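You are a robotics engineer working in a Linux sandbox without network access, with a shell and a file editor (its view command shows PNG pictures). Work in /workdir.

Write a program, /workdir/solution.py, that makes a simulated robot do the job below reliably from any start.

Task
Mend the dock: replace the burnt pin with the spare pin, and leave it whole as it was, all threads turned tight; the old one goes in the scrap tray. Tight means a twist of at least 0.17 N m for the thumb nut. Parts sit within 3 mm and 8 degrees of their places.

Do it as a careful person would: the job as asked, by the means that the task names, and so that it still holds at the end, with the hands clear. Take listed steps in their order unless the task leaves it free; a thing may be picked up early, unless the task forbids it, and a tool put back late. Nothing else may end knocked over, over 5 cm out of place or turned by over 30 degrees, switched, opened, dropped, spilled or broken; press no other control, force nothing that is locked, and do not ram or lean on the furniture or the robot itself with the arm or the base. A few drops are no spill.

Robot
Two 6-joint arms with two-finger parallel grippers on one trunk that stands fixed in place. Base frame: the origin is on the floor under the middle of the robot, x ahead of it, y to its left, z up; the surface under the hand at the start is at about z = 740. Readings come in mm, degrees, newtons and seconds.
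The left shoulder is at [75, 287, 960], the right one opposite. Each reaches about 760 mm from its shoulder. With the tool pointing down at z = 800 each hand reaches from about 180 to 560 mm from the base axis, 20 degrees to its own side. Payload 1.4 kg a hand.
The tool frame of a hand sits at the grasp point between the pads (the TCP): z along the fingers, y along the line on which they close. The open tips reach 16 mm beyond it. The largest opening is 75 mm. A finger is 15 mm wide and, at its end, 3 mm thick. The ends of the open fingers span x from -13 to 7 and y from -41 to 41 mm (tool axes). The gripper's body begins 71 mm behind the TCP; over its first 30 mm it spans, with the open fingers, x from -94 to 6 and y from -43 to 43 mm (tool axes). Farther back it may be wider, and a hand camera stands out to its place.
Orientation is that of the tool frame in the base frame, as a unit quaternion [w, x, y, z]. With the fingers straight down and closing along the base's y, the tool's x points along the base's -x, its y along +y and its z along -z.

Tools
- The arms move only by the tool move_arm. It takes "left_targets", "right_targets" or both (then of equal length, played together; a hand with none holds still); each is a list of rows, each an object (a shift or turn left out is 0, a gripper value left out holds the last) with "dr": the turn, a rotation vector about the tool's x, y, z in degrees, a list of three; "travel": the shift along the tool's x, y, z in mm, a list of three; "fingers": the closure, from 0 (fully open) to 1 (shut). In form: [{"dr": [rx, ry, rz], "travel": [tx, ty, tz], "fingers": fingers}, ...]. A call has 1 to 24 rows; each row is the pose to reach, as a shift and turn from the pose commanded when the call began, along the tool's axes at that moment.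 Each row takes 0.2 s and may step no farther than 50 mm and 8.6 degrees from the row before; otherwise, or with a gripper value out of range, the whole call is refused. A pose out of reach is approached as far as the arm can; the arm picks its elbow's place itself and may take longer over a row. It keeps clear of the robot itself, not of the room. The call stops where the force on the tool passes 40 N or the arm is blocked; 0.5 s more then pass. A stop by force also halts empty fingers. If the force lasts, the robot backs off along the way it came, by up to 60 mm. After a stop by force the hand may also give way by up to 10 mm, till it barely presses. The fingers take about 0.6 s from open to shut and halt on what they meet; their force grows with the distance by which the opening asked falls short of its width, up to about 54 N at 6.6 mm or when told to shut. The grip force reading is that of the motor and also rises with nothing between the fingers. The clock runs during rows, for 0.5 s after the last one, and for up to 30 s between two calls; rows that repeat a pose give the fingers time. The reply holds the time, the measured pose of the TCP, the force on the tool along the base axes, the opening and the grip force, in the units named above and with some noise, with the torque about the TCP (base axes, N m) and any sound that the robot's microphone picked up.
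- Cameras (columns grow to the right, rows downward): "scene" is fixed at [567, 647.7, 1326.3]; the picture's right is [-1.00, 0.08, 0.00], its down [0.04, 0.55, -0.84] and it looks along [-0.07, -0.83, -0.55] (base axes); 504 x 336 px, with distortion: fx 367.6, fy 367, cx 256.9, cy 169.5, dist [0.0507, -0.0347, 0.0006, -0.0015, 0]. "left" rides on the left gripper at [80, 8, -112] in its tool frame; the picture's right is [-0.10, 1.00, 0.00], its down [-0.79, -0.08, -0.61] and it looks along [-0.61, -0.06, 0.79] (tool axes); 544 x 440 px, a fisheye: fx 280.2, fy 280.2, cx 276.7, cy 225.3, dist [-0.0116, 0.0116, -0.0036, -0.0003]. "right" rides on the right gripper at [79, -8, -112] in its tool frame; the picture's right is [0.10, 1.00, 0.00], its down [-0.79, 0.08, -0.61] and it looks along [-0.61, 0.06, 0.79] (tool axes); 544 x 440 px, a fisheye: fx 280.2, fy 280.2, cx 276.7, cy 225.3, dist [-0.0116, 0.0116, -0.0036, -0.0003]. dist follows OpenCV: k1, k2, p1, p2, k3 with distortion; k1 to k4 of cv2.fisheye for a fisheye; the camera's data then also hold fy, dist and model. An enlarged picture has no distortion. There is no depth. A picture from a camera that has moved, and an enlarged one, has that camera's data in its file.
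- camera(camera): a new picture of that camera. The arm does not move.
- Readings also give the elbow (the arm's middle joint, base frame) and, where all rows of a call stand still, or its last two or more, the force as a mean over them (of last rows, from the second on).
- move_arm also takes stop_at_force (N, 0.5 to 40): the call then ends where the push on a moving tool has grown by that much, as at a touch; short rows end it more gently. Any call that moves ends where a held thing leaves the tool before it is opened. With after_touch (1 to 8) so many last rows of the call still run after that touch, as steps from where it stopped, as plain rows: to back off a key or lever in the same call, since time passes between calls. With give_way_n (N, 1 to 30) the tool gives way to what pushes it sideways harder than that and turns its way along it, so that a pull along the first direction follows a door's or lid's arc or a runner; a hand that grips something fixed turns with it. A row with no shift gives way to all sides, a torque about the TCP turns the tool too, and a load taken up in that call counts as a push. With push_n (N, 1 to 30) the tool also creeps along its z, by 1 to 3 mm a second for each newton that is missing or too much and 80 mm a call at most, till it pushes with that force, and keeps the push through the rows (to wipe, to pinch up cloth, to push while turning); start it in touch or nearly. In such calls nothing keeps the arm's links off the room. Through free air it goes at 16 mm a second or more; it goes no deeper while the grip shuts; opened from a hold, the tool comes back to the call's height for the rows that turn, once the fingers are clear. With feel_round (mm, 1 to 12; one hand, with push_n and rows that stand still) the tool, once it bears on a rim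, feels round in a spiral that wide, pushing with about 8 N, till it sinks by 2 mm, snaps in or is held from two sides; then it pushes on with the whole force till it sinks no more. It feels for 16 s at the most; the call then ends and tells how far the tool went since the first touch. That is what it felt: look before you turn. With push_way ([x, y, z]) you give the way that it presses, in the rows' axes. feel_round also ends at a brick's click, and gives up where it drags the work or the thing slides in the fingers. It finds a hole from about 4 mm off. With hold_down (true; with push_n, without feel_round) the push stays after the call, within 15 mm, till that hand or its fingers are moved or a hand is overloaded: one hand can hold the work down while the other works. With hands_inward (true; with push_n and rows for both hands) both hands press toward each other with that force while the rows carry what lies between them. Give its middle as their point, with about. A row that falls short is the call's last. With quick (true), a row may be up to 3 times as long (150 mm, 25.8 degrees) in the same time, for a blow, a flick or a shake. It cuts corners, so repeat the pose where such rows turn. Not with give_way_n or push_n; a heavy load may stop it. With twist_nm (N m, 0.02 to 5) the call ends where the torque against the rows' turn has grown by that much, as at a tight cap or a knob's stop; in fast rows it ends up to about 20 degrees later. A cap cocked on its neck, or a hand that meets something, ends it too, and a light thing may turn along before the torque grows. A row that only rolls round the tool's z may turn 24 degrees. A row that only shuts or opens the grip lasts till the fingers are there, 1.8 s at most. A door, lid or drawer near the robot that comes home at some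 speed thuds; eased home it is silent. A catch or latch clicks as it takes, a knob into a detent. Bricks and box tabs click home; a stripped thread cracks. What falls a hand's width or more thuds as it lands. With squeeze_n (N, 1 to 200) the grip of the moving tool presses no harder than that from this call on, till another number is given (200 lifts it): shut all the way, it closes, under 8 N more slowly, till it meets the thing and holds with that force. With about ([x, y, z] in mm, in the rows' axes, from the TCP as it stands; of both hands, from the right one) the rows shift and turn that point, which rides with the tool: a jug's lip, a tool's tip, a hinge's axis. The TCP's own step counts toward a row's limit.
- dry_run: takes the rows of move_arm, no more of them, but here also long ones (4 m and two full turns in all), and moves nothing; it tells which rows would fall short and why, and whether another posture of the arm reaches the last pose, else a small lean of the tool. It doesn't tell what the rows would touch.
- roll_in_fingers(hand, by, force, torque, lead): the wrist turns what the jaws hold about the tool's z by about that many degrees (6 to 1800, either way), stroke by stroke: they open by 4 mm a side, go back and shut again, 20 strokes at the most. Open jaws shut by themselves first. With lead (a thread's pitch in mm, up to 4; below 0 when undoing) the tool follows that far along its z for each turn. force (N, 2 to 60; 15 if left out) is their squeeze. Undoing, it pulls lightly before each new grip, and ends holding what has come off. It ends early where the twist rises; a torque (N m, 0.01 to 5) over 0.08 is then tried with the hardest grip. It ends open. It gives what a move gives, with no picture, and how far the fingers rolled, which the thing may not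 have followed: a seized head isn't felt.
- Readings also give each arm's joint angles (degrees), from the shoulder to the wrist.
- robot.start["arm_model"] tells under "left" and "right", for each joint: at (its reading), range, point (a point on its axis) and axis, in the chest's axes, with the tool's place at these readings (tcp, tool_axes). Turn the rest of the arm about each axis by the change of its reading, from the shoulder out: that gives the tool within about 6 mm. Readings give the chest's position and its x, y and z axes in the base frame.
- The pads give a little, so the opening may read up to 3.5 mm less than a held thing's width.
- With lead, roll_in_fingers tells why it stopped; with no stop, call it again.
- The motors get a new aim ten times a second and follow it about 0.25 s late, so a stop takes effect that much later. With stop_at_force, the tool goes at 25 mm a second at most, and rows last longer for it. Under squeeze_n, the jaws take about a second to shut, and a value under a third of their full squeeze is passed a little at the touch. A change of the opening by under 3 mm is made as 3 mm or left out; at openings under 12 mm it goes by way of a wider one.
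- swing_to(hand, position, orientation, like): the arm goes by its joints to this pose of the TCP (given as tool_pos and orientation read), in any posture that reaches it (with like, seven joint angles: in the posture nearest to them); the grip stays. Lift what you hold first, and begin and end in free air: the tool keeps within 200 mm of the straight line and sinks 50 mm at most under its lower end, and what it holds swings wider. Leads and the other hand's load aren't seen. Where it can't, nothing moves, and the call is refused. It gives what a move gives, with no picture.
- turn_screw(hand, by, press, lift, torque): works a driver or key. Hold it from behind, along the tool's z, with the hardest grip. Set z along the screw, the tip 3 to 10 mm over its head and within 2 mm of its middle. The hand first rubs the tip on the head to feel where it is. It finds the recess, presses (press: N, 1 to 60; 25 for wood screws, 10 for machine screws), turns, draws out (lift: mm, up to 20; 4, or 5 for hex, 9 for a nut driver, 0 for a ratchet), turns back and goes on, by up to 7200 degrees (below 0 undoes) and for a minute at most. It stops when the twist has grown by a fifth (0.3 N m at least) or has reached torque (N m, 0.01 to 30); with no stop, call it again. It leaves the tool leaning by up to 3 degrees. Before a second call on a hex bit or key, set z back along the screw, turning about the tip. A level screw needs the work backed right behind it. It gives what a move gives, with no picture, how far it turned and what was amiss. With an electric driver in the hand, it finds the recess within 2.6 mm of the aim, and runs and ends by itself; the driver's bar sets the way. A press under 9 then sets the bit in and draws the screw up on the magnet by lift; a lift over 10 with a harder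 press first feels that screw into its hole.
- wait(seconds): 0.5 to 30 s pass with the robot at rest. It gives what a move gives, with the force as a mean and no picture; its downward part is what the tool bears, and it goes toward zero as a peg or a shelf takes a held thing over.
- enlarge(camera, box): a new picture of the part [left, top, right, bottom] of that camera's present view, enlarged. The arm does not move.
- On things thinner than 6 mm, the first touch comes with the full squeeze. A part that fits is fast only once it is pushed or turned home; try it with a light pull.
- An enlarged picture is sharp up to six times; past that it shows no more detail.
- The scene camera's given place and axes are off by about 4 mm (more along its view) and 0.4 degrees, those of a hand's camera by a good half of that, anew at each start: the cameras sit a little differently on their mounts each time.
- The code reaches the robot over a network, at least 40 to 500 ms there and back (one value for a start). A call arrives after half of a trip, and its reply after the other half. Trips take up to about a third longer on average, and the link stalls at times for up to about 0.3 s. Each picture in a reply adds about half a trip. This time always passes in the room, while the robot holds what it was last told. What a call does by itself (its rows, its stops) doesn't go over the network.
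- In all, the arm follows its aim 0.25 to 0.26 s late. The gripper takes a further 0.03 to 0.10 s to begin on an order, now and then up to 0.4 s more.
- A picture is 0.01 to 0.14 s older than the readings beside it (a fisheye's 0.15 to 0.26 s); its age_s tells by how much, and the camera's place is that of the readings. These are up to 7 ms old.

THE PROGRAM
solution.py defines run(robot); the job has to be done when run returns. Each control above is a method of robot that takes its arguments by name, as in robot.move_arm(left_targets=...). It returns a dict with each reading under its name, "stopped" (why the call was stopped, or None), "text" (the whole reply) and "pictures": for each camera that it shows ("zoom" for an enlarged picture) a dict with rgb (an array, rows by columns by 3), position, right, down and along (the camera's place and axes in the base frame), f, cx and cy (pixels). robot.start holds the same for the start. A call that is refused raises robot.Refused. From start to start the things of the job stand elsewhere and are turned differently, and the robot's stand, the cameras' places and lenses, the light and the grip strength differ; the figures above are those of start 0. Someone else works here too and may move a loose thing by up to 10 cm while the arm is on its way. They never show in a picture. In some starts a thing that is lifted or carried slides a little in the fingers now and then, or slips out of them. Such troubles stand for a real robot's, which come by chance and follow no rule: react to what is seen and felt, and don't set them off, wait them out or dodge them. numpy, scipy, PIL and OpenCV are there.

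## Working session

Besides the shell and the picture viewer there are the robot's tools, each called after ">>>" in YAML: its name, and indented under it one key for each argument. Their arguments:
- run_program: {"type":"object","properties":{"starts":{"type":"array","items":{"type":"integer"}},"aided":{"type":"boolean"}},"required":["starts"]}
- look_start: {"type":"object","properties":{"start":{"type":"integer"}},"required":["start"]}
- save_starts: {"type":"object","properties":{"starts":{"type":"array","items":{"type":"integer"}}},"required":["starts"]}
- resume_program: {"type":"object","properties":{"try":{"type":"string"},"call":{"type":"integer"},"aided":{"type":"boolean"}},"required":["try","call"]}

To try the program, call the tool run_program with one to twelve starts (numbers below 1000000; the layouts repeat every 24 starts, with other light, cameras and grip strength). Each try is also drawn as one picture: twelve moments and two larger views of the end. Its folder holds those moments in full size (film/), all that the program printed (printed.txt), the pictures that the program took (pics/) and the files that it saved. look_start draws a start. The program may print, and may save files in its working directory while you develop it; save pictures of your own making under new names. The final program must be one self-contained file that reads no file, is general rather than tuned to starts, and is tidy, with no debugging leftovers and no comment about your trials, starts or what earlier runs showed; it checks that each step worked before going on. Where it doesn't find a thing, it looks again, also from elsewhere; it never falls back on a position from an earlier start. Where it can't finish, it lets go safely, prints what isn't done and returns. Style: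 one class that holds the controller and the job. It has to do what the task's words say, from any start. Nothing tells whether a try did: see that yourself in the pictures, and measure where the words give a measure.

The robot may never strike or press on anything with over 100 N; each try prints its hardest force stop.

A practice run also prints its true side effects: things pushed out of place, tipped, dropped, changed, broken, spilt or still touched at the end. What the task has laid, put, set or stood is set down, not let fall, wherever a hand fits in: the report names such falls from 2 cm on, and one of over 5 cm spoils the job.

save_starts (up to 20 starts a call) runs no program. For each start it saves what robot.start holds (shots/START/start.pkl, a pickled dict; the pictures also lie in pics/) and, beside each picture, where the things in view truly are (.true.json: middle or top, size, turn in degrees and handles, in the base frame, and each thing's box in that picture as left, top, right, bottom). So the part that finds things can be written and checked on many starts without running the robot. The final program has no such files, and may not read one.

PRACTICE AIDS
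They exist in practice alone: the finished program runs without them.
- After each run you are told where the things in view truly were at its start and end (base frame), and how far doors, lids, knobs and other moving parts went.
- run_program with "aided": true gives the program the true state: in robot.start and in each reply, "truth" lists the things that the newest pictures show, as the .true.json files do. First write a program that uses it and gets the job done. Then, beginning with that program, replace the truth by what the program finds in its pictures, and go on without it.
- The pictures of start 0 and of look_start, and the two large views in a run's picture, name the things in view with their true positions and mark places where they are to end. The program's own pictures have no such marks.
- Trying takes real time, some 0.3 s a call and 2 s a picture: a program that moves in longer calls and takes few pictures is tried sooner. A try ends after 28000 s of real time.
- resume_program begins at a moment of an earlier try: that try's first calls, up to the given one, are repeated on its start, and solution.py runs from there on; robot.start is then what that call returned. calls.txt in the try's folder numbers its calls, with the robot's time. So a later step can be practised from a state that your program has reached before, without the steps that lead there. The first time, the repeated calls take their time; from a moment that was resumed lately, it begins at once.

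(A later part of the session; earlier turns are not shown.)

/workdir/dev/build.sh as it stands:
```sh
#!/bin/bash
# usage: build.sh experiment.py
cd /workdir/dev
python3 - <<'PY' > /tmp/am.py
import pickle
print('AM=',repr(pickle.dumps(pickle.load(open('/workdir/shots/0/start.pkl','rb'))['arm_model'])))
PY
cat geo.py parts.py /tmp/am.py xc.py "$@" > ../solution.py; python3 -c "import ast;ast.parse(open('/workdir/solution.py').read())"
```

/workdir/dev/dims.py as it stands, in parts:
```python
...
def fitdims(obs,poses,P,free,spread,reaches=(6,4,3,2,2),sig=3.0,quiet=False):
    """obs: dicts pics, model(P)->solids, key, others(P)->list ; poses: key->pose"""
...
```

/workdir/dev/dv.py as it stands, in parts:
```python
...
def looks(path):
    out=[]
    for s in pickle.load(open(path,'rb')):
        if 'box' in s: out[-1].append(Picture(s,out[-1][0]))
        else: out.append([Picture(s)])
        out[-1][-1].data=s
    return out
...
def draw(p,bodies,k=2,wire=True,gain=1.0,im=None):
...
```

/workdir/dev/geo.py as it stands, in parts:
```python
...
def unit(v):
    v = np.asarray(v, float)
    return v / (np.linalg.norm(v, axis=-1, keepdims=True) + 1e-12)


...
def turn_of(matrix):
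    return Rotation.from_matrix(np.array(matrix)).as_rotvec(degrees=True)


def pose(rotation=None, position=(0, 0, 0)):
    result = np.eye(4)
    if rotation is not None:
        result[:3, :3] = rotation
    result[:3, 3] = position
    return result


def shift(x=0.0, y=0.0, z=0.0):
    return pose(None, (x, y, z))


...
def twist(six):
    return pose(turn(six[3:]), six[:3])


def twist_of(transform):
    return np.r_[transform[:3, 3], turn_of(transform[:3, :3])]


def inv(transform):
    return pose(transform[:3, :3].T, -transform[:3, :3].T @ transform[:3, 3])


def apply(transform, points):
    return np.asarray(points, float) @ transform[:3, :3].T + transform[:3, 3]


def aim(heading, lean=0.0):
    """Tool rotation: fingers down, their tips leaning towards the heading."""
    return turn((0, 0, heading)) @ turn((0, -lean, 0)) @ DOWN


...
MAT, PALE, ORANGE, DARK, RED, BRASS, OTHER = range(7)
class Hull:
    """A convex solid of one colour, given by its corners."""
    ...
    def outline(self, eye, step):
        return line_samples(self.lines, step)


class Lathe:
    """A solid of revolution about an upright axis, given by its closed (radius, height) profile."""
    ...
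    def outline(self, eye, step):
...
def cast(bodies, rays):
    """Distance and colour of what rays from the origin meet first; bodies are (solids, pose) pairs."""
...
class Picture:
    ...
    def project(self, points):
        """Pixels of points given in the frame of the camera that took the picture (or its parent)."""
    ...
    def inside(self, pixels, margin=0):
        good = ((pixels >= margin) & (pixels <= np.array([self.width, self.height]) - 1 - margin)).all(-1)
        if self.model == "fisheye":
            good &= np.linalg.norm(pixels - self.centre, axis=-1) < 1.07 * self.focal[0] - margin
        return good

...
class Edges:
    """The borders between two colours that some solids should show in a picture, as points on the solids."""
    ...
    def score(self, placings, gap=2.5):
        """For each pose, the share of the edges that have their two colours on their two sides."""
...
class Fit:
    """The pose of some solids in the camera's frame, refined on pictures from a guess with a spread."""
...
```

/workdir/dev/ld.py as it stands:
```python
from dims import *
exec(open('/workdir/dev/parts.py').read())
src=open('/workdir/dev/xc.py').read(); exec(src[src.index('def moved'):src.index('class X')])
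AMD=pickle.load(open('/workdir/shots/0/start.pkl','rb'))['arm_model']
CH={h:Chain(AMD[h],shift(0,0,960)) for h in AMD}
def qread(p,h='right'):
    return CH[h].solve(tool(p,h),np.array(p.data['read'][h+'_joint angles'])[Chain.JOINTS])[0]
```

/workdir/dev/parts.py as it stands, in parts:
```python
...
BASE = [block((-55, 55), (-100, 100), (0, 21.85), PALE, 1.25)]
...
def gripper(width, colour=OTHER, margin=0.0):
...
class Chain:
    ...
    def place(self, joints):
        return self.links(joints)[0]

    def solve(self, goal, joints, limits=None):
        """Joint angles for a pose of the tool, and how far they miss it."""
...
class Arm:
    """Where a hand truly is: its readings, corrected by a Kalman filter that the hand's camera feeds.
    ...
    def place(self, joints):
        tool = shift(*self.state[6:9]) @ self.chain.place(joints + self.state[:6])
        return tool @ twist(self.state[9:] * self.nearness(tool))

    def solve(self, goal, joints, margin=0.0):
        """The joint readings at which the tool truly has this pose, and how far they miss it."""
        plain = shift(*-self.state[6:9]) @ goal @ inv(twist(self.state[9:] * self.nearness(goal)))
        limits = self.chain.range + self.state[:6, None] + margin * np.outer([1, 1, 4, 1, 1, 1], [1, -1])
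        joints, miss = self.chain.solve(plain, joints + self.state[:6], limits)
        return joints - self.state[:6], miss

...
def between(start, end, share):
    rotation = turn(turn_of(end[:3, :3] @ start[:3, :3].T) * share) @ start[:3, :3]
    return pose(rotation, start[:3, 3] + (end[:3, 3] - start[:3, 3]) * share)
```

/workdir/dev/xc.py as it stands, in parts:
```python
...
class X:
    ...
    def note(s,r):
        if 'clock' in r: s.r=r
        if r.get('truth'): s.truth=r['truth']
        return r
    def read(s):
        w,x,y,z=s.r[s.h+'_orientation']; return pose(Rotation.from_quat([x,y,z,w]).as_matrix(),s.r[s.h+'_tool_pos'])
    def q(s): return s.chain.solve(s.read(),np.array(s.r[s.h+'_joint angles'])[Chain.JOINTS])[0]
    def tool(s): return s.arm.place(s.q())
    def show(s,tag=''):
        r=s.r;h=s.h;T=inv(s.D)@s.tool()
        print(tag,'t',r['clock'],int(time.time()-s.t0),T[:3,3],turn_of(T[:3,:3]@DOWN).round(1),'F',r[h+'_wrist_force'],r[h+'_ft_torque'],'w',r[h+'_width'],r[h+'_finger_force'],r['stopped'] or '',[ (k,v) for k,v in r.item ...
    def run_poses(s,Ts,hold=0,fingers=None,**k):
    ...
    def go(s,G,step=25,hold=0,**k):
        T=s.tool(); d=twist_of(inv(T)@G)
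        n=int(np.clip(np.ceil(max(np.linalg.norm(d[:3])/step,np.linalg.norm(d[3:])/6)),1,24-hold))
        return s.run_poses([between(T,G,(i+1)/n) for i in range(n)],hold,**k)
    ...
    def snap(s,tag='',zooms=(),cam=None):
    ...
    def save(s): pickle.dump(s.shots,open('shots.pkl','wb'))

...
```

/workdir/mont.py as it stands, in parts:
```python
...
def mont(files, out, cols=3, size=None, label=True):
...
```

View /tmp/a.png

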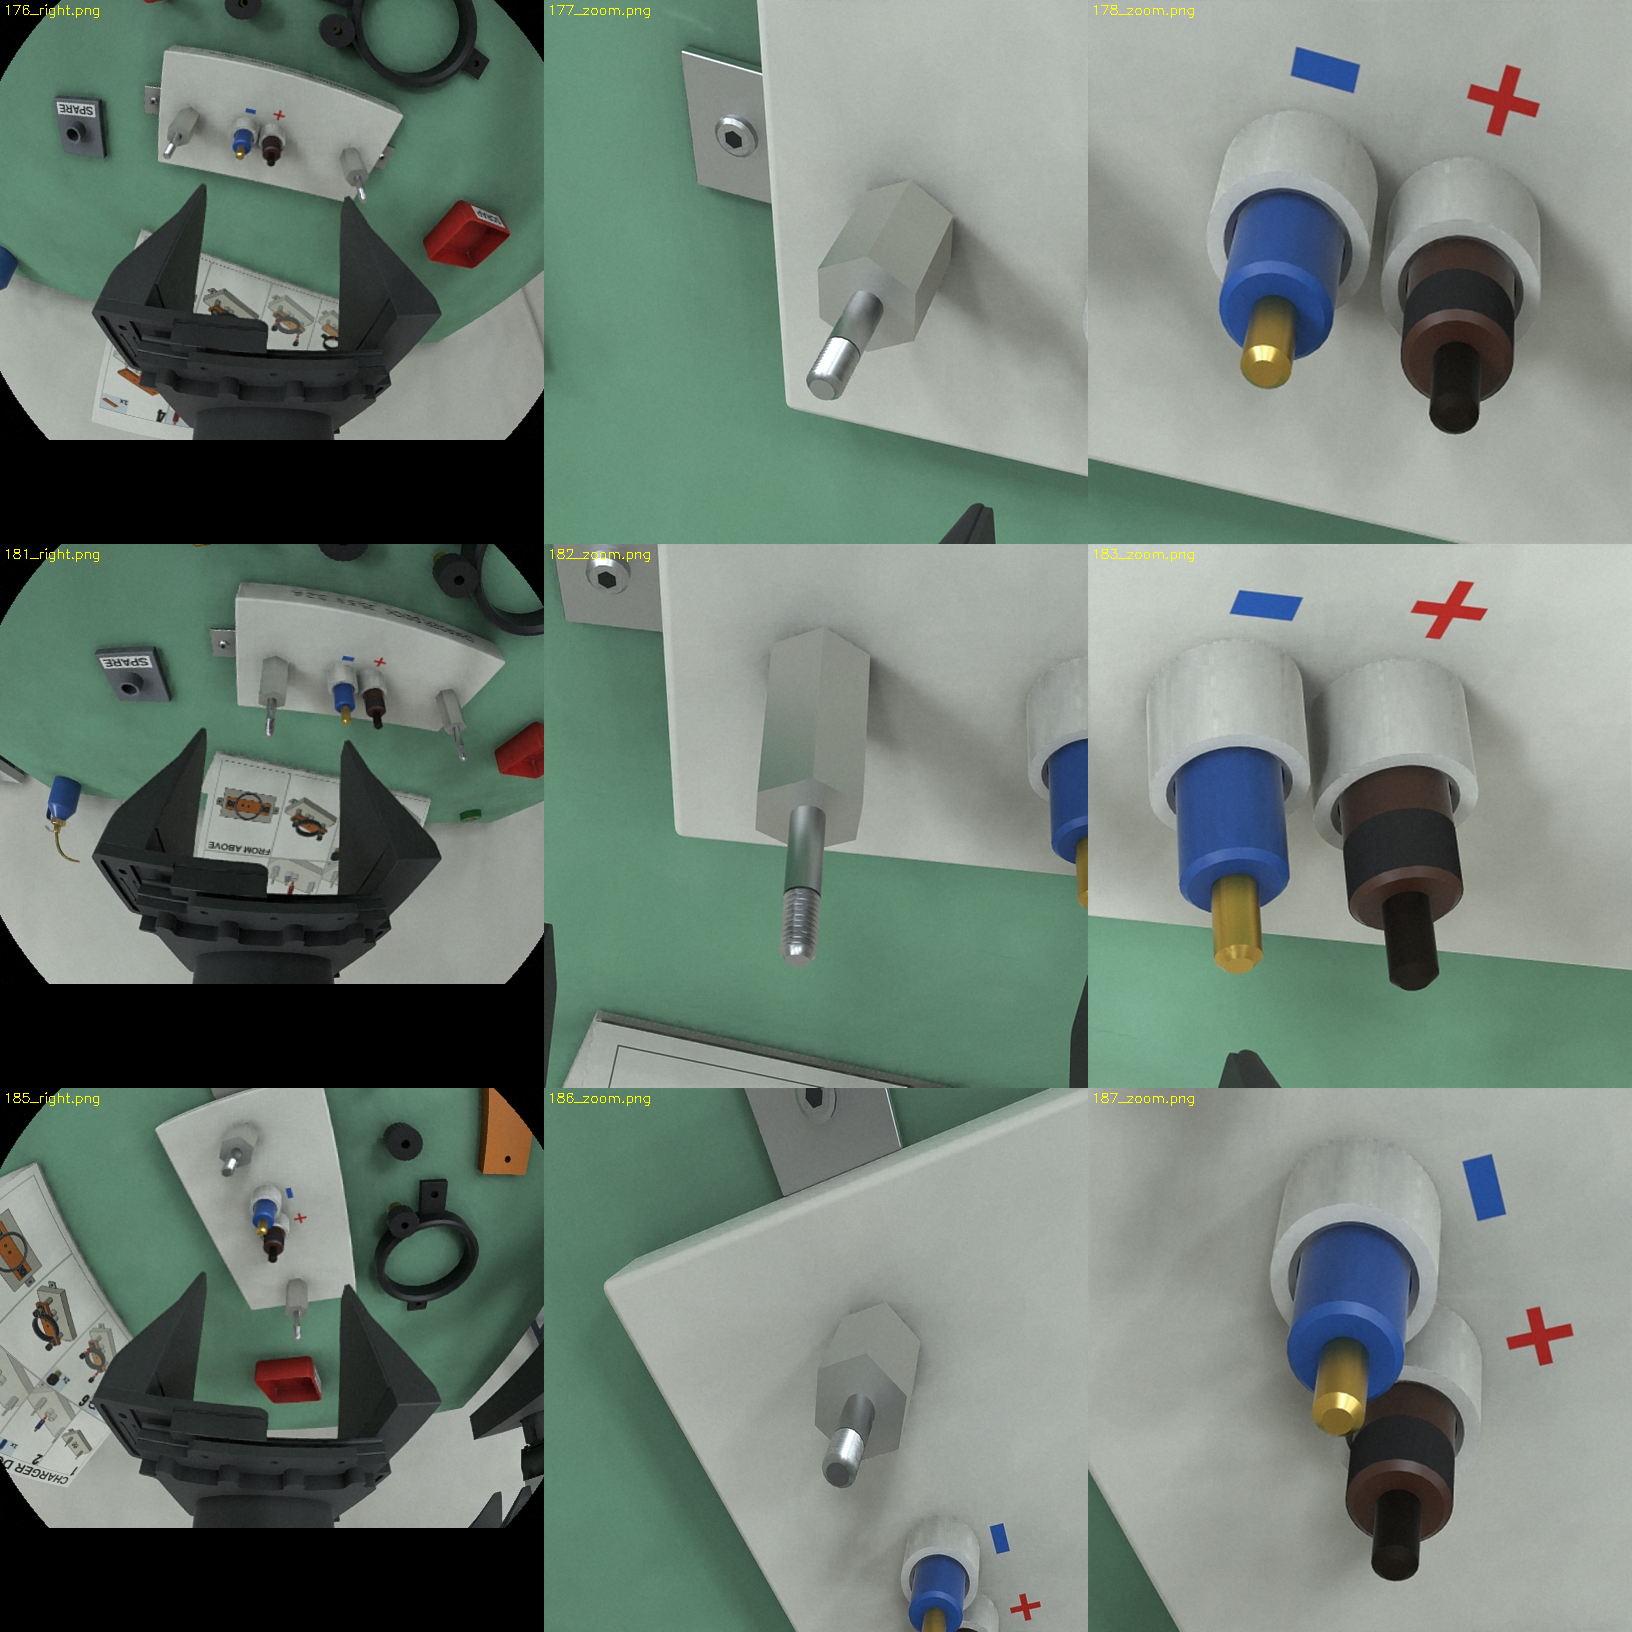

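```bash
cd /workdir/dev; cat > t12.py <<'E'
from ld import *
import dims,geo
class Any(Edges):
    def __init__(self,picture,solids,placed,others,spacing=4.0):
        self.picture=picture; eye=inv(placed)[:3,3]
        found=[s.outline(eye,spacing*np.linalg.norm(s.centre-eye)/picture.focal[0]) for s in solids]
        points,tangents=(np.vstack(p) for p in zip(*found)); seen=apply(placed,points)
        d=np.linalg.norm(seen,axis=1); across=unit(np.cross(seen,tangents@placed[:3,:3].T))*d[:,None]/picture.focal[0]
        dep=np.min([cast([(solids,placed)]+others,unit(seen+across*k))[0] for k in(-.05,.05)],0)
        keep=picture.inside(picture.project(seen),6)&(np.abs(dep-d)<.6)
        self.points,self.across=points[keep],across[keep]@placed[:3,:3]; self.before=self.after=np.full(keep.sum(),6)
dims.Edges=Any
L=looks('../runs/009_start0/shots.pkl')
for P in L[19:]:
    for p in P: p.colours[6]=1
def model(P):
    S=list(BASE)
    for y in(-72,72):
        S.append(Hull([(P['hr']*np.cos(a),y+P['hr']*np.sin(a),z) for a in np.radians(np.arange(6)*60) for z in(21.85,P['hz'])],PALE))
        S.append(Lathe([(0,P['hz']),(P['sr'],P['hz']),(P['sr'],P['sz']-P['sc']),(P['st'],P['sz']),(0,P['sz'])],PALE,(0,y)))
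    for y in(0,P['by']):
        S.append(Lathe([(P['ki'],21.85),(P['ko'],21.85),(P['ko'],P['kz']),(P['ki'],P['kz'])],PALE,(0,y)))
        S.append(Lathe([(0,22),(P['pr'],22),(P['pr'],P['pz']-P['pc']),(P['pr2'],P['pz']),(0,P['pz'])],RED,(0,y)))
        S.append(Lathe([(0,P['pz']),(P['tr'],P['pz']),(P['tr'],P['tz']-P['tc']),(P['tr2'],P['tz']),(0,P['tz'])],BRASS,(0,y)))
    return S
P=dict(hr=9.5,hz=54,sr=3,sz=82,sc=1,st=2,by=-23,ki=8,ko=10.7,kz=36,pr=7,pz=53,pc=1,pr2=6,tr=2.8,tz=66,tc=1.2,tr2=1.7)
poses={i:L[i][0].data['fit'] for i in(19,20,21)}
M=twist([79.7,-6.7,-111.3,-30.4,-27.75,81.0])
obs=[dict(pics=L[i],model=model,key=i,others=lambda P:[(gripper(75,margin=1),inv(M))]) for i in poses]
import sys
P=fitdims(obs,poses,P,list(P),[2,2,2,1,1,1],reaches=(12,10,8,6,4,3,2,2),sig=2)
mont([draw(L[i][k],[(model(P),poses[i])],k=1) for i in poses for k in(1,2)],'/tmp/a.png',3)
E
python3 t12.py
```

```text
reach 12 n 7588 of 7633 med 0.71 in 0.64
reach 10 n 7774 of 7812 med 0.53 in 0.71
reach 8 n 7756 of 7807 med 0.45 in 0.74
reach 6 n 7550 of 7601 med 0.42 in 0.78
reach 4 n 7724 of 7803 med 0.37 in 0.81
reach 3 n 7711 of 7801 med 0.36 in 0.83
reach 2 n 7674 of 7803 med 0.33 in 0.85
reach 2 n 7681 of 7806 med 0.33 in 0.85
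hr=10.04(0.01), hz=54.13(0.04), sr=3.00(0.01), sz=81.94(0.06), sc=1.50(0.07), st=1.98(0.03), by=-23.01(0.01), ki=8.27(0.01), ko=10.52(0.01), kz=37.95(0.03), pr=7.04(0.01), pz=53.02(0.03), pc=0.03(0.01), pr2=7.03(0.03), tr=2.98(0.01), tz=65.99(0.04), tc=1.25(0.03), tr2=1.80(0.02)
```

View /tmp/a.png

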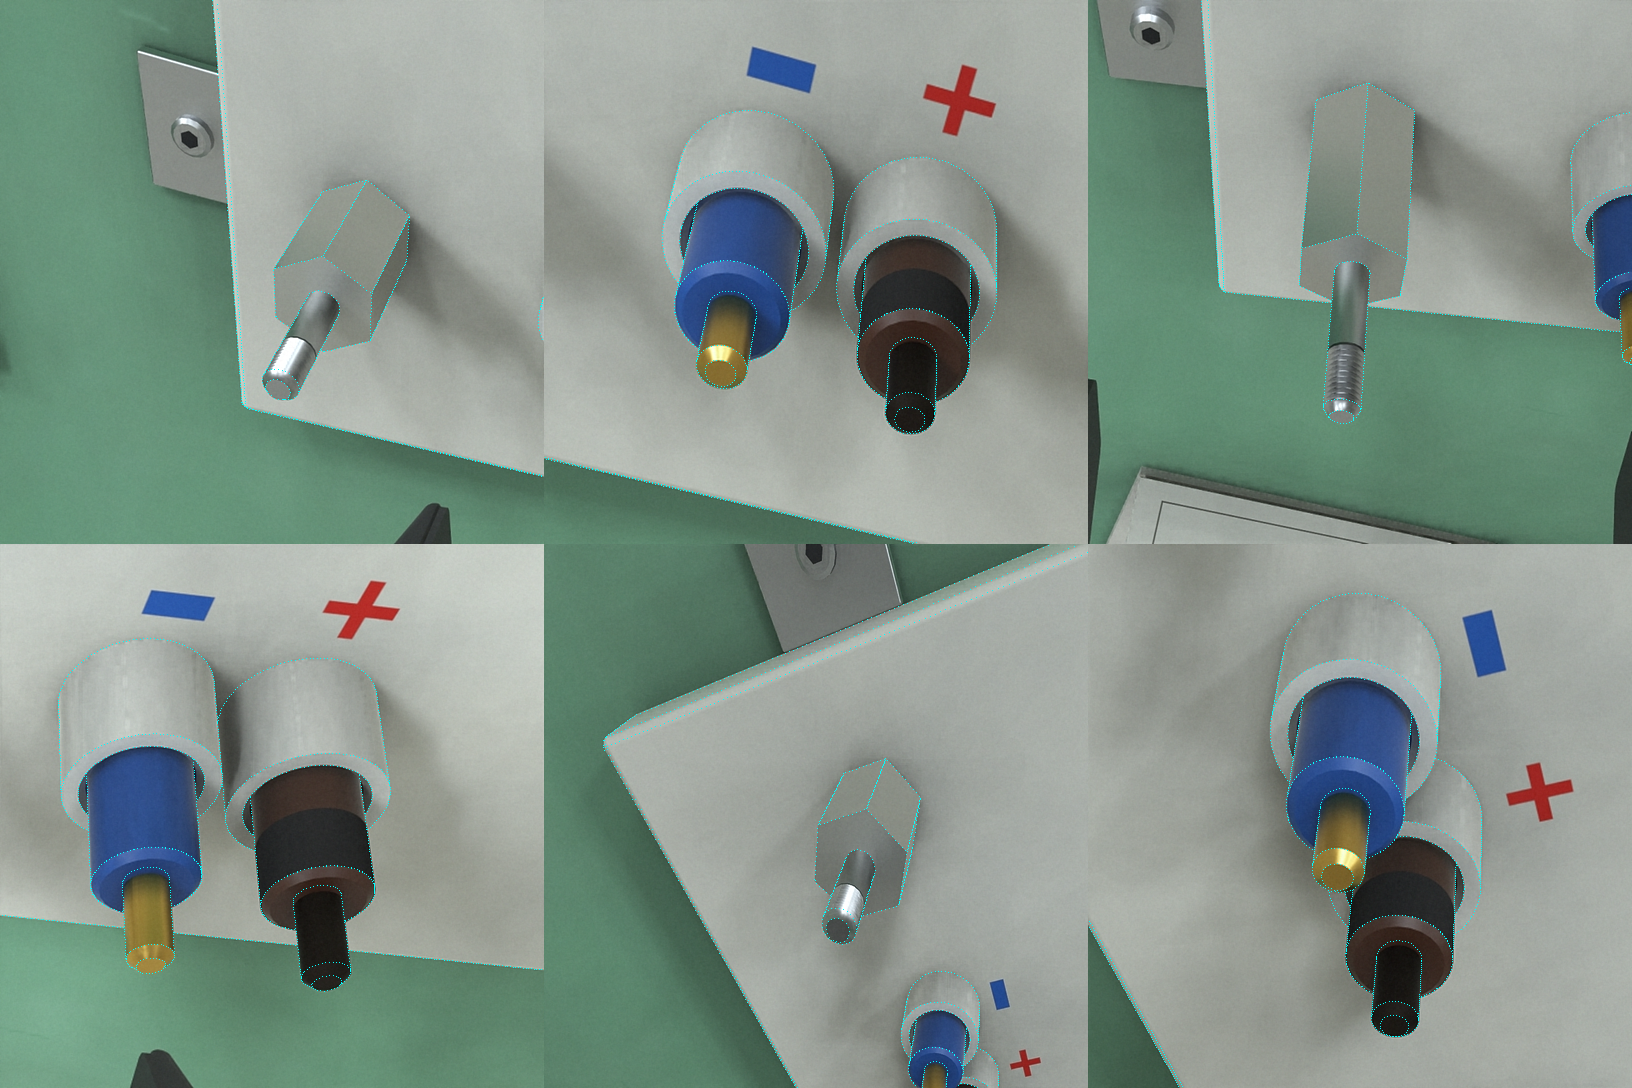

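```bash
cd /workdir/dev
cat > e7.py <<'E'
def at(p,hd,lean,g=(-1,0,11)):
    return pose(aim(hd,lean),p)@shift(*-np.array(g,float))
def run(robot):
    x=X(robot,shift(500,-150,740))
    try: job(x,robot)
    finally: x.save()
def burst(x,robot,tag,n=4):
    print(x.r['text'][:900]); x.show(tag)
    for i in range(n):
        r=robot.camera(camera='right'); d=dict(r['pictures']['right'])
        x.shots.append({**d,'read':{k:v for k,v in x.r.items() if k not in('pictures','text')},'tag':tag,'cam':'right','D':x.D,'clock':r.get('clock')})
    x.note(robot.wait(seconds=1.0)); x.show(tag+' waited'); x.snap(tag+' late')
def job(x,robot):
    x.arm.state[:9]=[-0.1,-0.5,0,-3.4,0,4.2,-16.1,-2.9,-1.5]; x.arm.spread[:9,:9]*=.2; x.on=[]
    x.note(robot.wait(seconds=.5)); print(x.r['text'])
    A=pose(aim(27,11),(497,-80,872)); B=pose(aim(10,11),(400,-130,873))
    x.go(A,hold=3); x.go(B); burst(x,robot,'fast')
    x.go(A); burst(x,robot,'fastback')
    T=x.tool(); u=np.arange(1,13)/12; x.run_poses([between(T,B,s) for s in u*u*(3-2*u)]); burst(x,robot,'smooth',2)
    T=x.tool(); x.run_poses([between(T,A,s) for s in u*u*(3-2*u)]); burst(x,robot,'smoothback',2)
    x.go(pose(aim(40,11),(335,-35,850))); print(x.r['text']); x.go(pose(aim(40,11),(335,-35,800))); print(x.r['text'])
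E
./build.sh e7.py
```

```text
(no output)
```

>>> resume_program:
  try: "009_start0"
  call: 154
  aided: true

```text
start 0: the program ran to its end; ended at 289 s after 28 calls; force stops 0; side effects: none; picture: runs/010_start0/film.png
truly, at the start (base frame, mm): spare pin middle [400.0, -263.0, 762.0], turned 66.0 degrees; insulating bridge middle [500.0, -150.0, 799.0], turned -90.0 degrees; dock ring middle [500.0, -150.0, 814.0], turned -90.0 degrees; thumb nut middle [500.0, -78.0, 823.0], turned -90.0 degrees; thumb nut middle [500.0, -222.0, 823.0], turned -90.0 degrees; dock scrap top [560.0, 150.0, 744.0], turned -90.0 degrees; spares board middle [540.0, -350.0, 750.0], turned -90.0 degrees; scrap tray middle [560.0, 150.0, 757.0], turned -90.0 degrees
truly, at the end (base frame, mm): blue pin middle [500.0, -173.0, 784.0], turned -90.0 degrees; spare pin middle [400.0, -263.0, 762.0], turned 66.0 degrees; insulating bridge middle [301.0, -251.0, 745.0], turned -90.0 degrees; dock ring middle [369.0, -73.0, 750.0], turned -91.0 degrees; thumb nut middle [401.0, -131.0, 752.0], turned -11.0 degrees; thumb nut middle [399.0, -198.0, 752.0], turned 150.0 degrees; burnt pin middle [500.0, -150.0, 784.0], turned -90.0 degrees; dock scrap top [560.0, 150.0, 744.0], turned -90.0 degrees; scrap tray middle [560.0, 150.0, 757.0], turned -90.0 degrees; spares board middle [540.0, -350.0, 750.0], turned -90.0 degrees
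75.0
left_finger_force: 0.1
left_joint angles: [41.9, 12.3, 0.0, 88.1, 78.3, 90.1, 41.7]
left_elbow: [117.0, 249.0, 1218.2]
right_tool_pos: [503.6, -85.8, 878.0]
right_orientation: [0.063, -0.265, 0.962, 0.01]
right_wrist_force: [-0.3, -0.8, 0.5]
right_ft_torque: [0.0, 0.05, -0.03]
right_width: 74.6
right_finger_force: 0.1
right_joint angles: [26.2, 64.0, 0.0, 29.2, 79.5, 90.2, -4.5]
right_elbow: [291.0, -185.9, 1076.2]
right joints allow a turn about the tool's z of: [120.0, -110.0]
chest position: [-0.1, -0.1, 960.1]
chest axes: [[1.0, 0.0, 0.0], [0.0, 1.0, 0.0], [0.0, 0.0, 1.0]]
smoothback t 284.0 33 [ -0.04  70.06 140.38] [  2.3 -11.1  26.4] F [-0.3, -0.8, 0.5] [0.0, 0.05, -0.03] w 74.6 0.1  
smoothback waited t 285.9 37 [  1.76  70.53 141.02] [  2.5 -11.5  26.4] F [2.5, 0.9, 1.6] [-0.03, 0.0, -0.04] w 74.6 0.1  
clock: 288.3
left_tool_pos: [264.2, 77.9, 992.1]
left_orientation: [0.01, 0.002, 1.0, -0.007]
left_wrist_force: [0.5, 0.1, 0.7]
left_ft_torque: [-0.03, 0.03, 0.01]
left_width: 75.0
left_finger_force: 0.1
left_joint angles: [41.9, 12.3, 0.0, 88.1, 78.3, 90.1, 41.7]
left_elbow: [117.0, 249.0, 1218.2]
right_tool_pos: [341.9, -46.7, 844.6]
right_orientation: [0.061, -0.381, 0.922, 0.019]
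right_wrist_force: [1.2, 1.0, -0.6]
right_ft_torque: [-0.03, 0.02, -0.01]
right_width: 74.6
right_finger_force: 0.1
right_joint angles: [42.4, 31.6, 0.0, 94.6, 46.4, 90.4, -2.4]
right_elbow: [176.9, -192.9, 1185.1]
right joints allow a turn about the tool's z of: [120.0, 0.0]
chest position: [-0.1, -0.1, 960.1]
chest axes: [[1.0, 0.0, 0.0], [0.0, 1.0, 0.0], [0.0, 0.0, 1.0]]
clock: 289.1
left_tool_pos: [264.1, 77.9, 992.1]
left_orientation: [0.01, 0.002, 1.0, -0.007]
left_wrist_force: [0.4, 0.1, -0.2]
left_ft_torque: [-0.02, 0.01, -0.03]
left_width: 75.0
left_finger_force: 0.1
left_joint angles: [41.9, 12.3, 0.0, 88.1, 78.3, 90.1, 41.7]
left_elbow: [117.0, 249.0, 1218.2]
right_tool_pos: [338.7, -48.5, 833.4]
right_orientation: [0.061, -0.38, 0.923, 0.018]
right_wrist_force: [-1.4, -1.6, -0.2]
right_ft_torque: [-0.05, 0.02, 0.02]
right_width: 74.6
right_finger_force: 0.1
right_joint angles: [42.5, 32.1, 0.0, 96.6, 44.1, 90.5, -2.2]
right_elbow: [178.0, -192.1, 1184.2]
right hand out of reach, approached as far as the arm can: row 1 (row 1: the arm would meet the other arm; short by 10.0 mm and 0.0 degrees)
right joints allow a turn about the tool's z of: [120.0, 0.0]
chest position: [-0.1, -0.1, 960.1]
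chest axes: [[1.0, 0.0, 0.0], [0.0, 1.0, 0.0], [0.0, 0.0, 1.0]]
```

```bash
cd /workdir/dev; grep -E "^(fast|smooth)" ../runs/010_start0/printed.txt | cut -c1-160; cat ../runs/010_start0/calls.txt | tail -29 | tr '\n' ';'; cat > t13.py <<'E'
from ld import *
L=looks('../runs/010_start0/shots.pkl')
M=twist([79.7,-6.7,-111.3,-30.4,-27.75,81.0])
S=list(BASE)+[Lathe([(0,38),(7,38),(7,53),(0,53)],DARK)]
a=Arm(CH['right']); a.state[:9]=[-0.1,-0.5,0,-3.4,0,4.2,-16.1,-2.9,-1.5]
rng=np.random.default_rng(0)
for P in L:
    p=P[0]; T0=a.place(qread(p)); G=inv(T0@M)@p.data['D']; oth=[(gripper(75,margin=1),inv(M))]; B=G
    for k in (1,.5,.25,.1):
        e=Edges(p,S,B,oth)
        H=[B]+[twist(np.r_[0,0,0,rng.normal(size=3)*2*k])@B@twist(np.r_[rng.normal(size=3)*20*k,0,0,0]) for _ in range(1500)]; sc=e.score(H,4); B=H[sc.argmax()]
    f=Fit([p],S,B,[20,20,20,5,5,5],oth); T=p.data['D']@inv(f.pose)@inv(M)
    print(p.data['tag'],p.data.get('clock'),p.data['age_s'],'%.2f'%f.share,f.count,'cam seen-pred',(T@M)[:3,3]-(T0@M)[:3,3],turn_of(T[:3,:3]@T0[:3,:3].T),'given-read',p.given[:3,3]-(tool(p)@M)[:3,3],turn_of(p.given[:3,:3]@(tool(p)@M)[:3,:3].T))
E
python3 t13.py
```

```text
fast t 269.5 4 [-106.01   18.16  126.09] [ 0.4 -9.3 10.1] F [-1.0, -1.0, 0.3] [0.03, 0.03, 0.03] w 74.6 0.0  
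fast waited t 271.7 11 [-107.82   17.49  124.68] [ 0.2 -9.1 10.2] F [-1.6, -0.6, -0.3] [0.01, -0.06, -0.03] w 74.6 0.1  
fastback t 273.5 14 [  1.58  68.63 139.72] [  2.1 -11.3  26.4] F [-1.5, -0.7, 0.4] [-0.03, -0.01, -0.04] w 74.6 0.1  
fastback waited t 275.7 21 [ -1.03  66.86 125.69] [ 1.6 -9.4 26.4] F [3.0, 0.9, -0.6] [-0.01, 0.02, -0.01] w 74.6 0.0  
smooth t 278.9 25 [-103.87   20.84  134.96] [  1.9 -11.7  10.3] F [0.4, -0.2, -0.2] [0.0, -0.03, 0.0] w 74.6 0.0  
smooth waited t 280.8 29 [-103.68   21.04  134.97] [  1.9 -11.7  10.4] F [-0.7, 0.3, -0.9] [0.02, 0.01, -0.02] w 74.6 0.1  
smoothback t 284.0 33 [ -0.04  70.06 140.38] [  2.3 -11.1  26.4] F [-0.3, -0.8, 0.5] [0.0, 0.05, -0.03] w 74.6 0.1  
smoothback waited t 285.9 37 [  1.76  70.53 141.02] [  2.5 -11.5  26.4] F [2.5, 0.9, 1.6] [-0.03, 0.0, -0.04] w 74.6 0.1  
154 263.9 s enlarge;155 265.1 s wait;156 267.9 s move_arm;157 269.5 s move_arm;158 269.6 s camera;159 269.7 s camera;160 269.9 s camera;161 270.0 s camera;162 271.7 s wait;163 271.8 s camera;164 273.5 s move_arm;165 273.6 s camera;166 273.7 s camera;167 273.9 s camera;168 274.0 s camera;169 275.7 s wait;170 275.8 s camera;171 278.9 s move_arm;172 279.0 s camera;173 279.1 s camera;174 280.8 s wait;175 280.9 s camera;176 284.0 s move_arm;177 284.1 s camera;178 284.2 s camera;179 285.9 s wait;180 286.0 s camera;181 288.3 s move_arm;182 289.1 s move_arm;fast None 0.184 0.88 94 cam seen-pred [-10.9   -3.42  -6.09] [-1.47  2.57  0.3 ] given-read [-0.99 -2.37 -0.72] [-0.02  0.21  0.09]
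fast None 0.191 0.87 96 cam seen-pred [-9.27 -3.27 -5.37] [-1.23  2.14  0.26] given-read [-3.39 -3.57 -2.12] [-0.33  0.76  0.14]
fast None 0.195 0.88 97 cam seen-pred [-8.75 -3.56 -5.03] [-1.11  2.04  0.32] given-read [-3.09 -3.47 -1.92] [-0.3   0.67  0.14]
fast None 0.168 0.89 102 cam seen-pred [-5.32 -1.68 -2.61] [-0.71  1.23  0.31] given-read [-1.59 -2.67 -1.02] [-0.14  0.26  0.16]
fast late None 0.173 0.88 106 cam seen-pred [-0.48  0.54  0.49] [-0.05  0.13  0.2 ] given-read [ 0.1  -2.1   0.06] [ 0.16 -0.02  0.06]
fastback None 0.195 0.86 93 cam seen-pred [12.29 -0.1  13.65] [ 2.01 -2.01  0.19] given-read [ 0.46 -2.04 -1.57] [-0.14  0.59 -0.01]
fastback None 0.191 0.86 91 cam seen-pred [12.34  0.4  13.58] [ 1.93 -2.02  0.16] given-read [-0.14 -2.14 -5.97] [-0.58  1.48 -0.03]
fastback None 0.188 0.86 93 cam seen-pred [12.01  0.06 11.98] [ 1.94 -1.99  0.19] given-read [ -0.44  -2.34 -10.47] [-1.02  2.37 -0.03]
fastback None 0.192 0.86 95 cam seen-pred [11.08  0.49  7.73] [ 1.65 -1.76  0.13] given-read [ -0.64  -2.44 -11.37] [-1.18  2.68 -0.04]
fastback late None 0.177 0.85 123 cam seen-pred [-4.64 -2.7  -2.15] [-0.2   0.18 -0.09] given-read [ 0.11 -1.69 -0.21] [ 0.16 -0.09  0.02]
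smooth None 0.166 0.89 110 cam seen-pred [-2.23  0.06 -0.89] [-0.25  0.35  0.31] given-read [-0.93 -2.62 -1.12] [0.05 0.21 0.05]
smooth None 0.183 0.89 110 cam seen-pred [-2.14  0.12 -0.87] [-0.26  0.37  0.3 ] given-read [-0.03 -1.82 -0.52] [ 0.12 -0.    0.08]
smooth late None 0.181 0.89 111 cam seen-pred [-0.93  0.95  0.31] [-0.08  0.    0.16] given-read [ 0.11 -1.75 -0.32] [ 0.18 -0.15 -0.06]
smoothback None 0.194 0.86 89 cam seen-pred [10.6   0.06 15.43] [ 2.86 -3.47  0.17] given-read [ 1.55 -1.64  0.8 ] [ 0.58 -0.67 -0.07]
smoothback None 0.178 0.85 88 cam seen-pred [10.92  0.55 14.77] [ 2.89 -3.64  0.13] given-read [ 2.05 -1.14  0.8 ] [ 0.71 -0.9  -0.08]
smoothback late None 0.176 0.82 106 cam seen-pred [-4.44 -1.64 -2.11] [-0.12  0.13 -0.13] given-read [-0.1  -1.33  0.03] [ 0.16 -0.08 -0.11]
```

```bash
cd /workdir/dev
cat > e8.py <<'E'
def at(p,hd,lean,g=(-1,0,11)):
    return pose(aim(hd,lean),p)@shift(*-np.array(g,float))
def run(robot):
    x=X(robot,shift(500,-150,740))
    try: job(x,robot)
    finally: x.save()
def job(x,robot):
    x.arm.state[:9]=[-0.1,-0.5,0,-3.4,0,4.2,-16.1,-2.9,-1.5]; x.arm.spread[:9,:9]*=.2; x.on=[]
    x.note(robot.wait(seconds=.5)); x.C=x.read()
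    def send(Ts,**k):
        rows=[{'travel':d[:3].tolist(),'dr':d[3:].tolist()} for d in (twist_of(inv(x.C)@T) for T in Ts)]
        x.note(robot.move_arm(right_targets=rows,**k)); x.C=Ts[-1]
    def err(tag):
        R=x.read(); dq=x.q()-x.chain.solve(x.C,x.q())[0]
        print('%-14s'%tag,x.r['clock'],'read-cmd',R[:3,3]-x.C[:3,3],turn_of(R[:3,:3]@x.C[:3,:3].T),'dq',dq,'F',x.r['right_wrist_force'])
    def to(G,n,tag,waits=(1,),pic=False):
        u=np.arange(1,n+1)/n; send([between(x.C,G,s) for s in u*u*(3-2*u)]); err(tag)
        for w in waits: x.note(robot.wait(seconds=w)); err('   +%.1f'%w)
        if pic: x.snap(tag); x.shots[-1]['cmd']=x.C
    H=pose(aim(20,18),(497,-160,850))
    to(shift(z=40)@H,16,'far',(.5,.5,1,2,4))
    to(H,8,'down40',(.5,.5,1,2),1)
    for d in [(0,0,-5),(0,0,-5),(1,0,0),(1,0,0),(1,0,0),(-1,0,0),(-1,0,0),(-1,0,0),(-1,0,0),(0,1,0),(0,1,0),(0,1,0),(0,-1,0),(0,-1,0),(0,-1,0),(0,0,2),(0,0,2),(0,0,2),(0,0,2),(0,0,-2),(0,0,-2),(0,0,-2),(0,0,-2)]:
        to(shift(*d)@x.C,2,str(d),(1,),1)
E
./build.sh e8.py
```

```text
(no output)
```

>>> resume_program:
  try: "009_start0"
  call: 154

```text
start 0: the program ran to its end; ended at 354 s after 82 calls; force stops 0; side effects: none; picture: runs/011_start0/film.png
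truly, at the start (base frame, mm): spare pin middle [400.0, -263.0, 762.0], turned 66.0 degrees; insulating bridge middle [500.0, -150.0, 799.0], turned -90.0 degrees; dock ring middle [500.0, -150.0, 814.0], turned -90.0 degrees; thumb nut middle [500.0, -78.0, 823.0], turned -90.0 degrees; thumb nut middle [500.0, -222.0, 823.0], turned -90.0 degrees; dock scrap top [560.0, 150.0, 744.0], turned -90.0 degrees; spares board middle [540.0, -350.0, 750.0], turned -90.0 degrees; scrap tray middle [560.0, 150.0, 757.0], turned -90.0 degrees
truly, at the end (base frame, mm): blue pin middle [500.0, -173.0, 784.0], turned -90.0 degrees; spare pin middle [400.0, -263.0, 762.0], turned 66.0 degrees; insulating bridge middle [301.0, -251.0, 745.0], turned -90.0 degrees; dock ring middle [369.0, -73.0, 750.0], turned -91.0 degrees; thumb nut middle [401.0, -131.0, 752.0], turned -11.0 degrees; thumb nut middle [399.0, -198.0, 752.0], turned 150.0 degrees; burnt pin middle [500.0, -150.0, 784.0], turned -90.0 degrees; dock scrap top [560.0, 150.0, 744.0], turned -90.0 degrees; spares board middle [540.0, -350.0, 750.0], turned -90.0 degrees; scrap tray middle [560.0, 150.0, 757.0], turned -90.0 degrees; leaflet middle [840.0, -110.0, 873.0], turned -107.0 degrees
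.0, -0.3, -0.7]
(0, -1, 0)     326.3 read-cmd [-1.2  2.1 -2.6] [0.23 0.61 0.71] dq [ 0.13  0.54 -0.37  0.34 -0.57 -0.43] F [0.2, -0.7, 1.1]
   +1.0        327.9 read-cmd [-1.2  2.  -2.6] [0.23 0.61 0.71] dq [ 0.12  0.54 -0.36  0.34 -0.57 -0.44] F [1.1, 0.5, 0.2]
(0, -1, 0)     329.1 read-cmd [-0.8  1.8 -2.6] [0.14 0.61 0.56] dq [ 0.12  0.63 -0.52  0.44 -0.44 -0.32] F [1.0, 0.3, 0.1]
   +1.0        330.7 read-cmd [-1.1  2.6 -2.7] [0.12 0.59 0.69] dq [ 0.23  0.62 -0.47  0.39 -0.42 -0.35] F [1.1, -0.9, -0.1]
(0, 0, 2)      331.9 read-cmd [-2.   3.3 -4.9] [0.2  0.72 0.82] dq [ 0.31  0.73 -0.15  0.05 -0.54 -0.37] F [-1.5, -1.1, -0.3]
   +1.0        333.5 read-cmd [-1.7  2.2 -4.5] [0.12 0.72 0.56] dq [ 0.2   0.71 -0.22  0.16 -0.43 -0.25] F [0.6, 0.1, -0.2]
(0, 0, 2)      334.7 read-cmd [-1.7  1.5 -5.9] [0.1  0.83 0.57] dq [ 0.11  0.87 -0.16  0.06 -0.47 -0.33] F [-0.2, -0.3, -0.1]
   +1.0        336.3 read-cmd [-1.9  1.9 -6.1] [0.1  0.83 0.57] dq [ 0.16  0.87 -0.11  0.01 -0.45 -0.28] F [0.2, 0.2, -1.2]
(0, 0, 2)      337.5 read-cmd [-1.9  1.6 -6.3] [0.1  0.83 0.57] dq [ 0.13  0.86 -0.04 -0.04 -0.46 -0.32] F [0.1, -0.1, -0.7]
   +1.0        339.1 read-cmd [-1.8  1.7 -6.3] [0.1  0.83 0.57] dq [ 0.13  0.88 -0.09 -0.03 -0.46 -0.31] F [-0.4, 0.0, 0.2]
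(0, 0, 2)      340.4 read-cmd [-2.3  1.6 -6.7] [0.1  0.83 0.57] dq [ 0.14  0.79  0.16 -0.18 -0.46 -0.3 ] F [-0.5, -0.3, -0.2]
   +1.0        342.0 read-cmd [-2.4  1.9 -6.7] [0.1  0.83 0.57] dq [ 0.18  0.79  0.16 -0.18 -0.45 -0.26] F [0.4, -0.2, -0.9]
(0, 0, -2)     343.2 read-cmd [-2.5  2.3 -4.6] [0.08 0.83 0.68] dq [ 0.24  0.65 -0.11  0.22 -0.45 -0.32] F [0.0, 0.7, 0.4]
   +1.0        344.8 read-cmd [-2.5  2.3 -4.6] [0.08 0.83 0.68] dq [ 0.24  0.65 -0.11  0.22 -0.45 -0.32] F [-0.1, 0.4, 0.0]
(0, 0, -2)     346.0 read-cmd [-2.   3.2 -2.9] [0.08 0.7  0.81] dq [ 0.34  0.58 -0.38  0.44 -0.42 -0.36] F [0.9, 0.7, 0.2]
   +1.0        347.6 read-cmd [-1.6  2.3 -2.7] [0.1  0.7  0.69] dq [ 0.21  0.59 -0.44  0.49 -0.45 -0.37] F [1.3, 0.8, -0.1]
(0, 0, -2)     348.8 read-cmd [-1.2  2.1 -1. ] [0.27 0.5  0.59] dq [ 0.13  0.32 -0.35  0.43 -0.53 -0.31] F [0.4, 0.0, 0.2]
   +1.0        350.4 read-cmd [-1.3  2.1 -1. ] [0.27 0.5  0.59] dq [ 0.14  0.3  -0.32  0.42 -0.53 -0.31] F [0.3, -0.1, 0.1]
(0, 0, -2)     351.8 read-cmd [-0.6  2.5  0.3] [0.29 0.28 0.7 ] dq [ 0.17  0.18 -0.4   0.4  -0.51 -0.39] F [0.6, 0.1, -0.1]
   +1.0        353.4 read-cmd [-0.6  2.5  0.3] [0.2  0.26 0.57] dq [ 0.21  0.19 -0.42  0.42 -0.36 -0.26] F [-0.8, 0.3, 0.7]
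```

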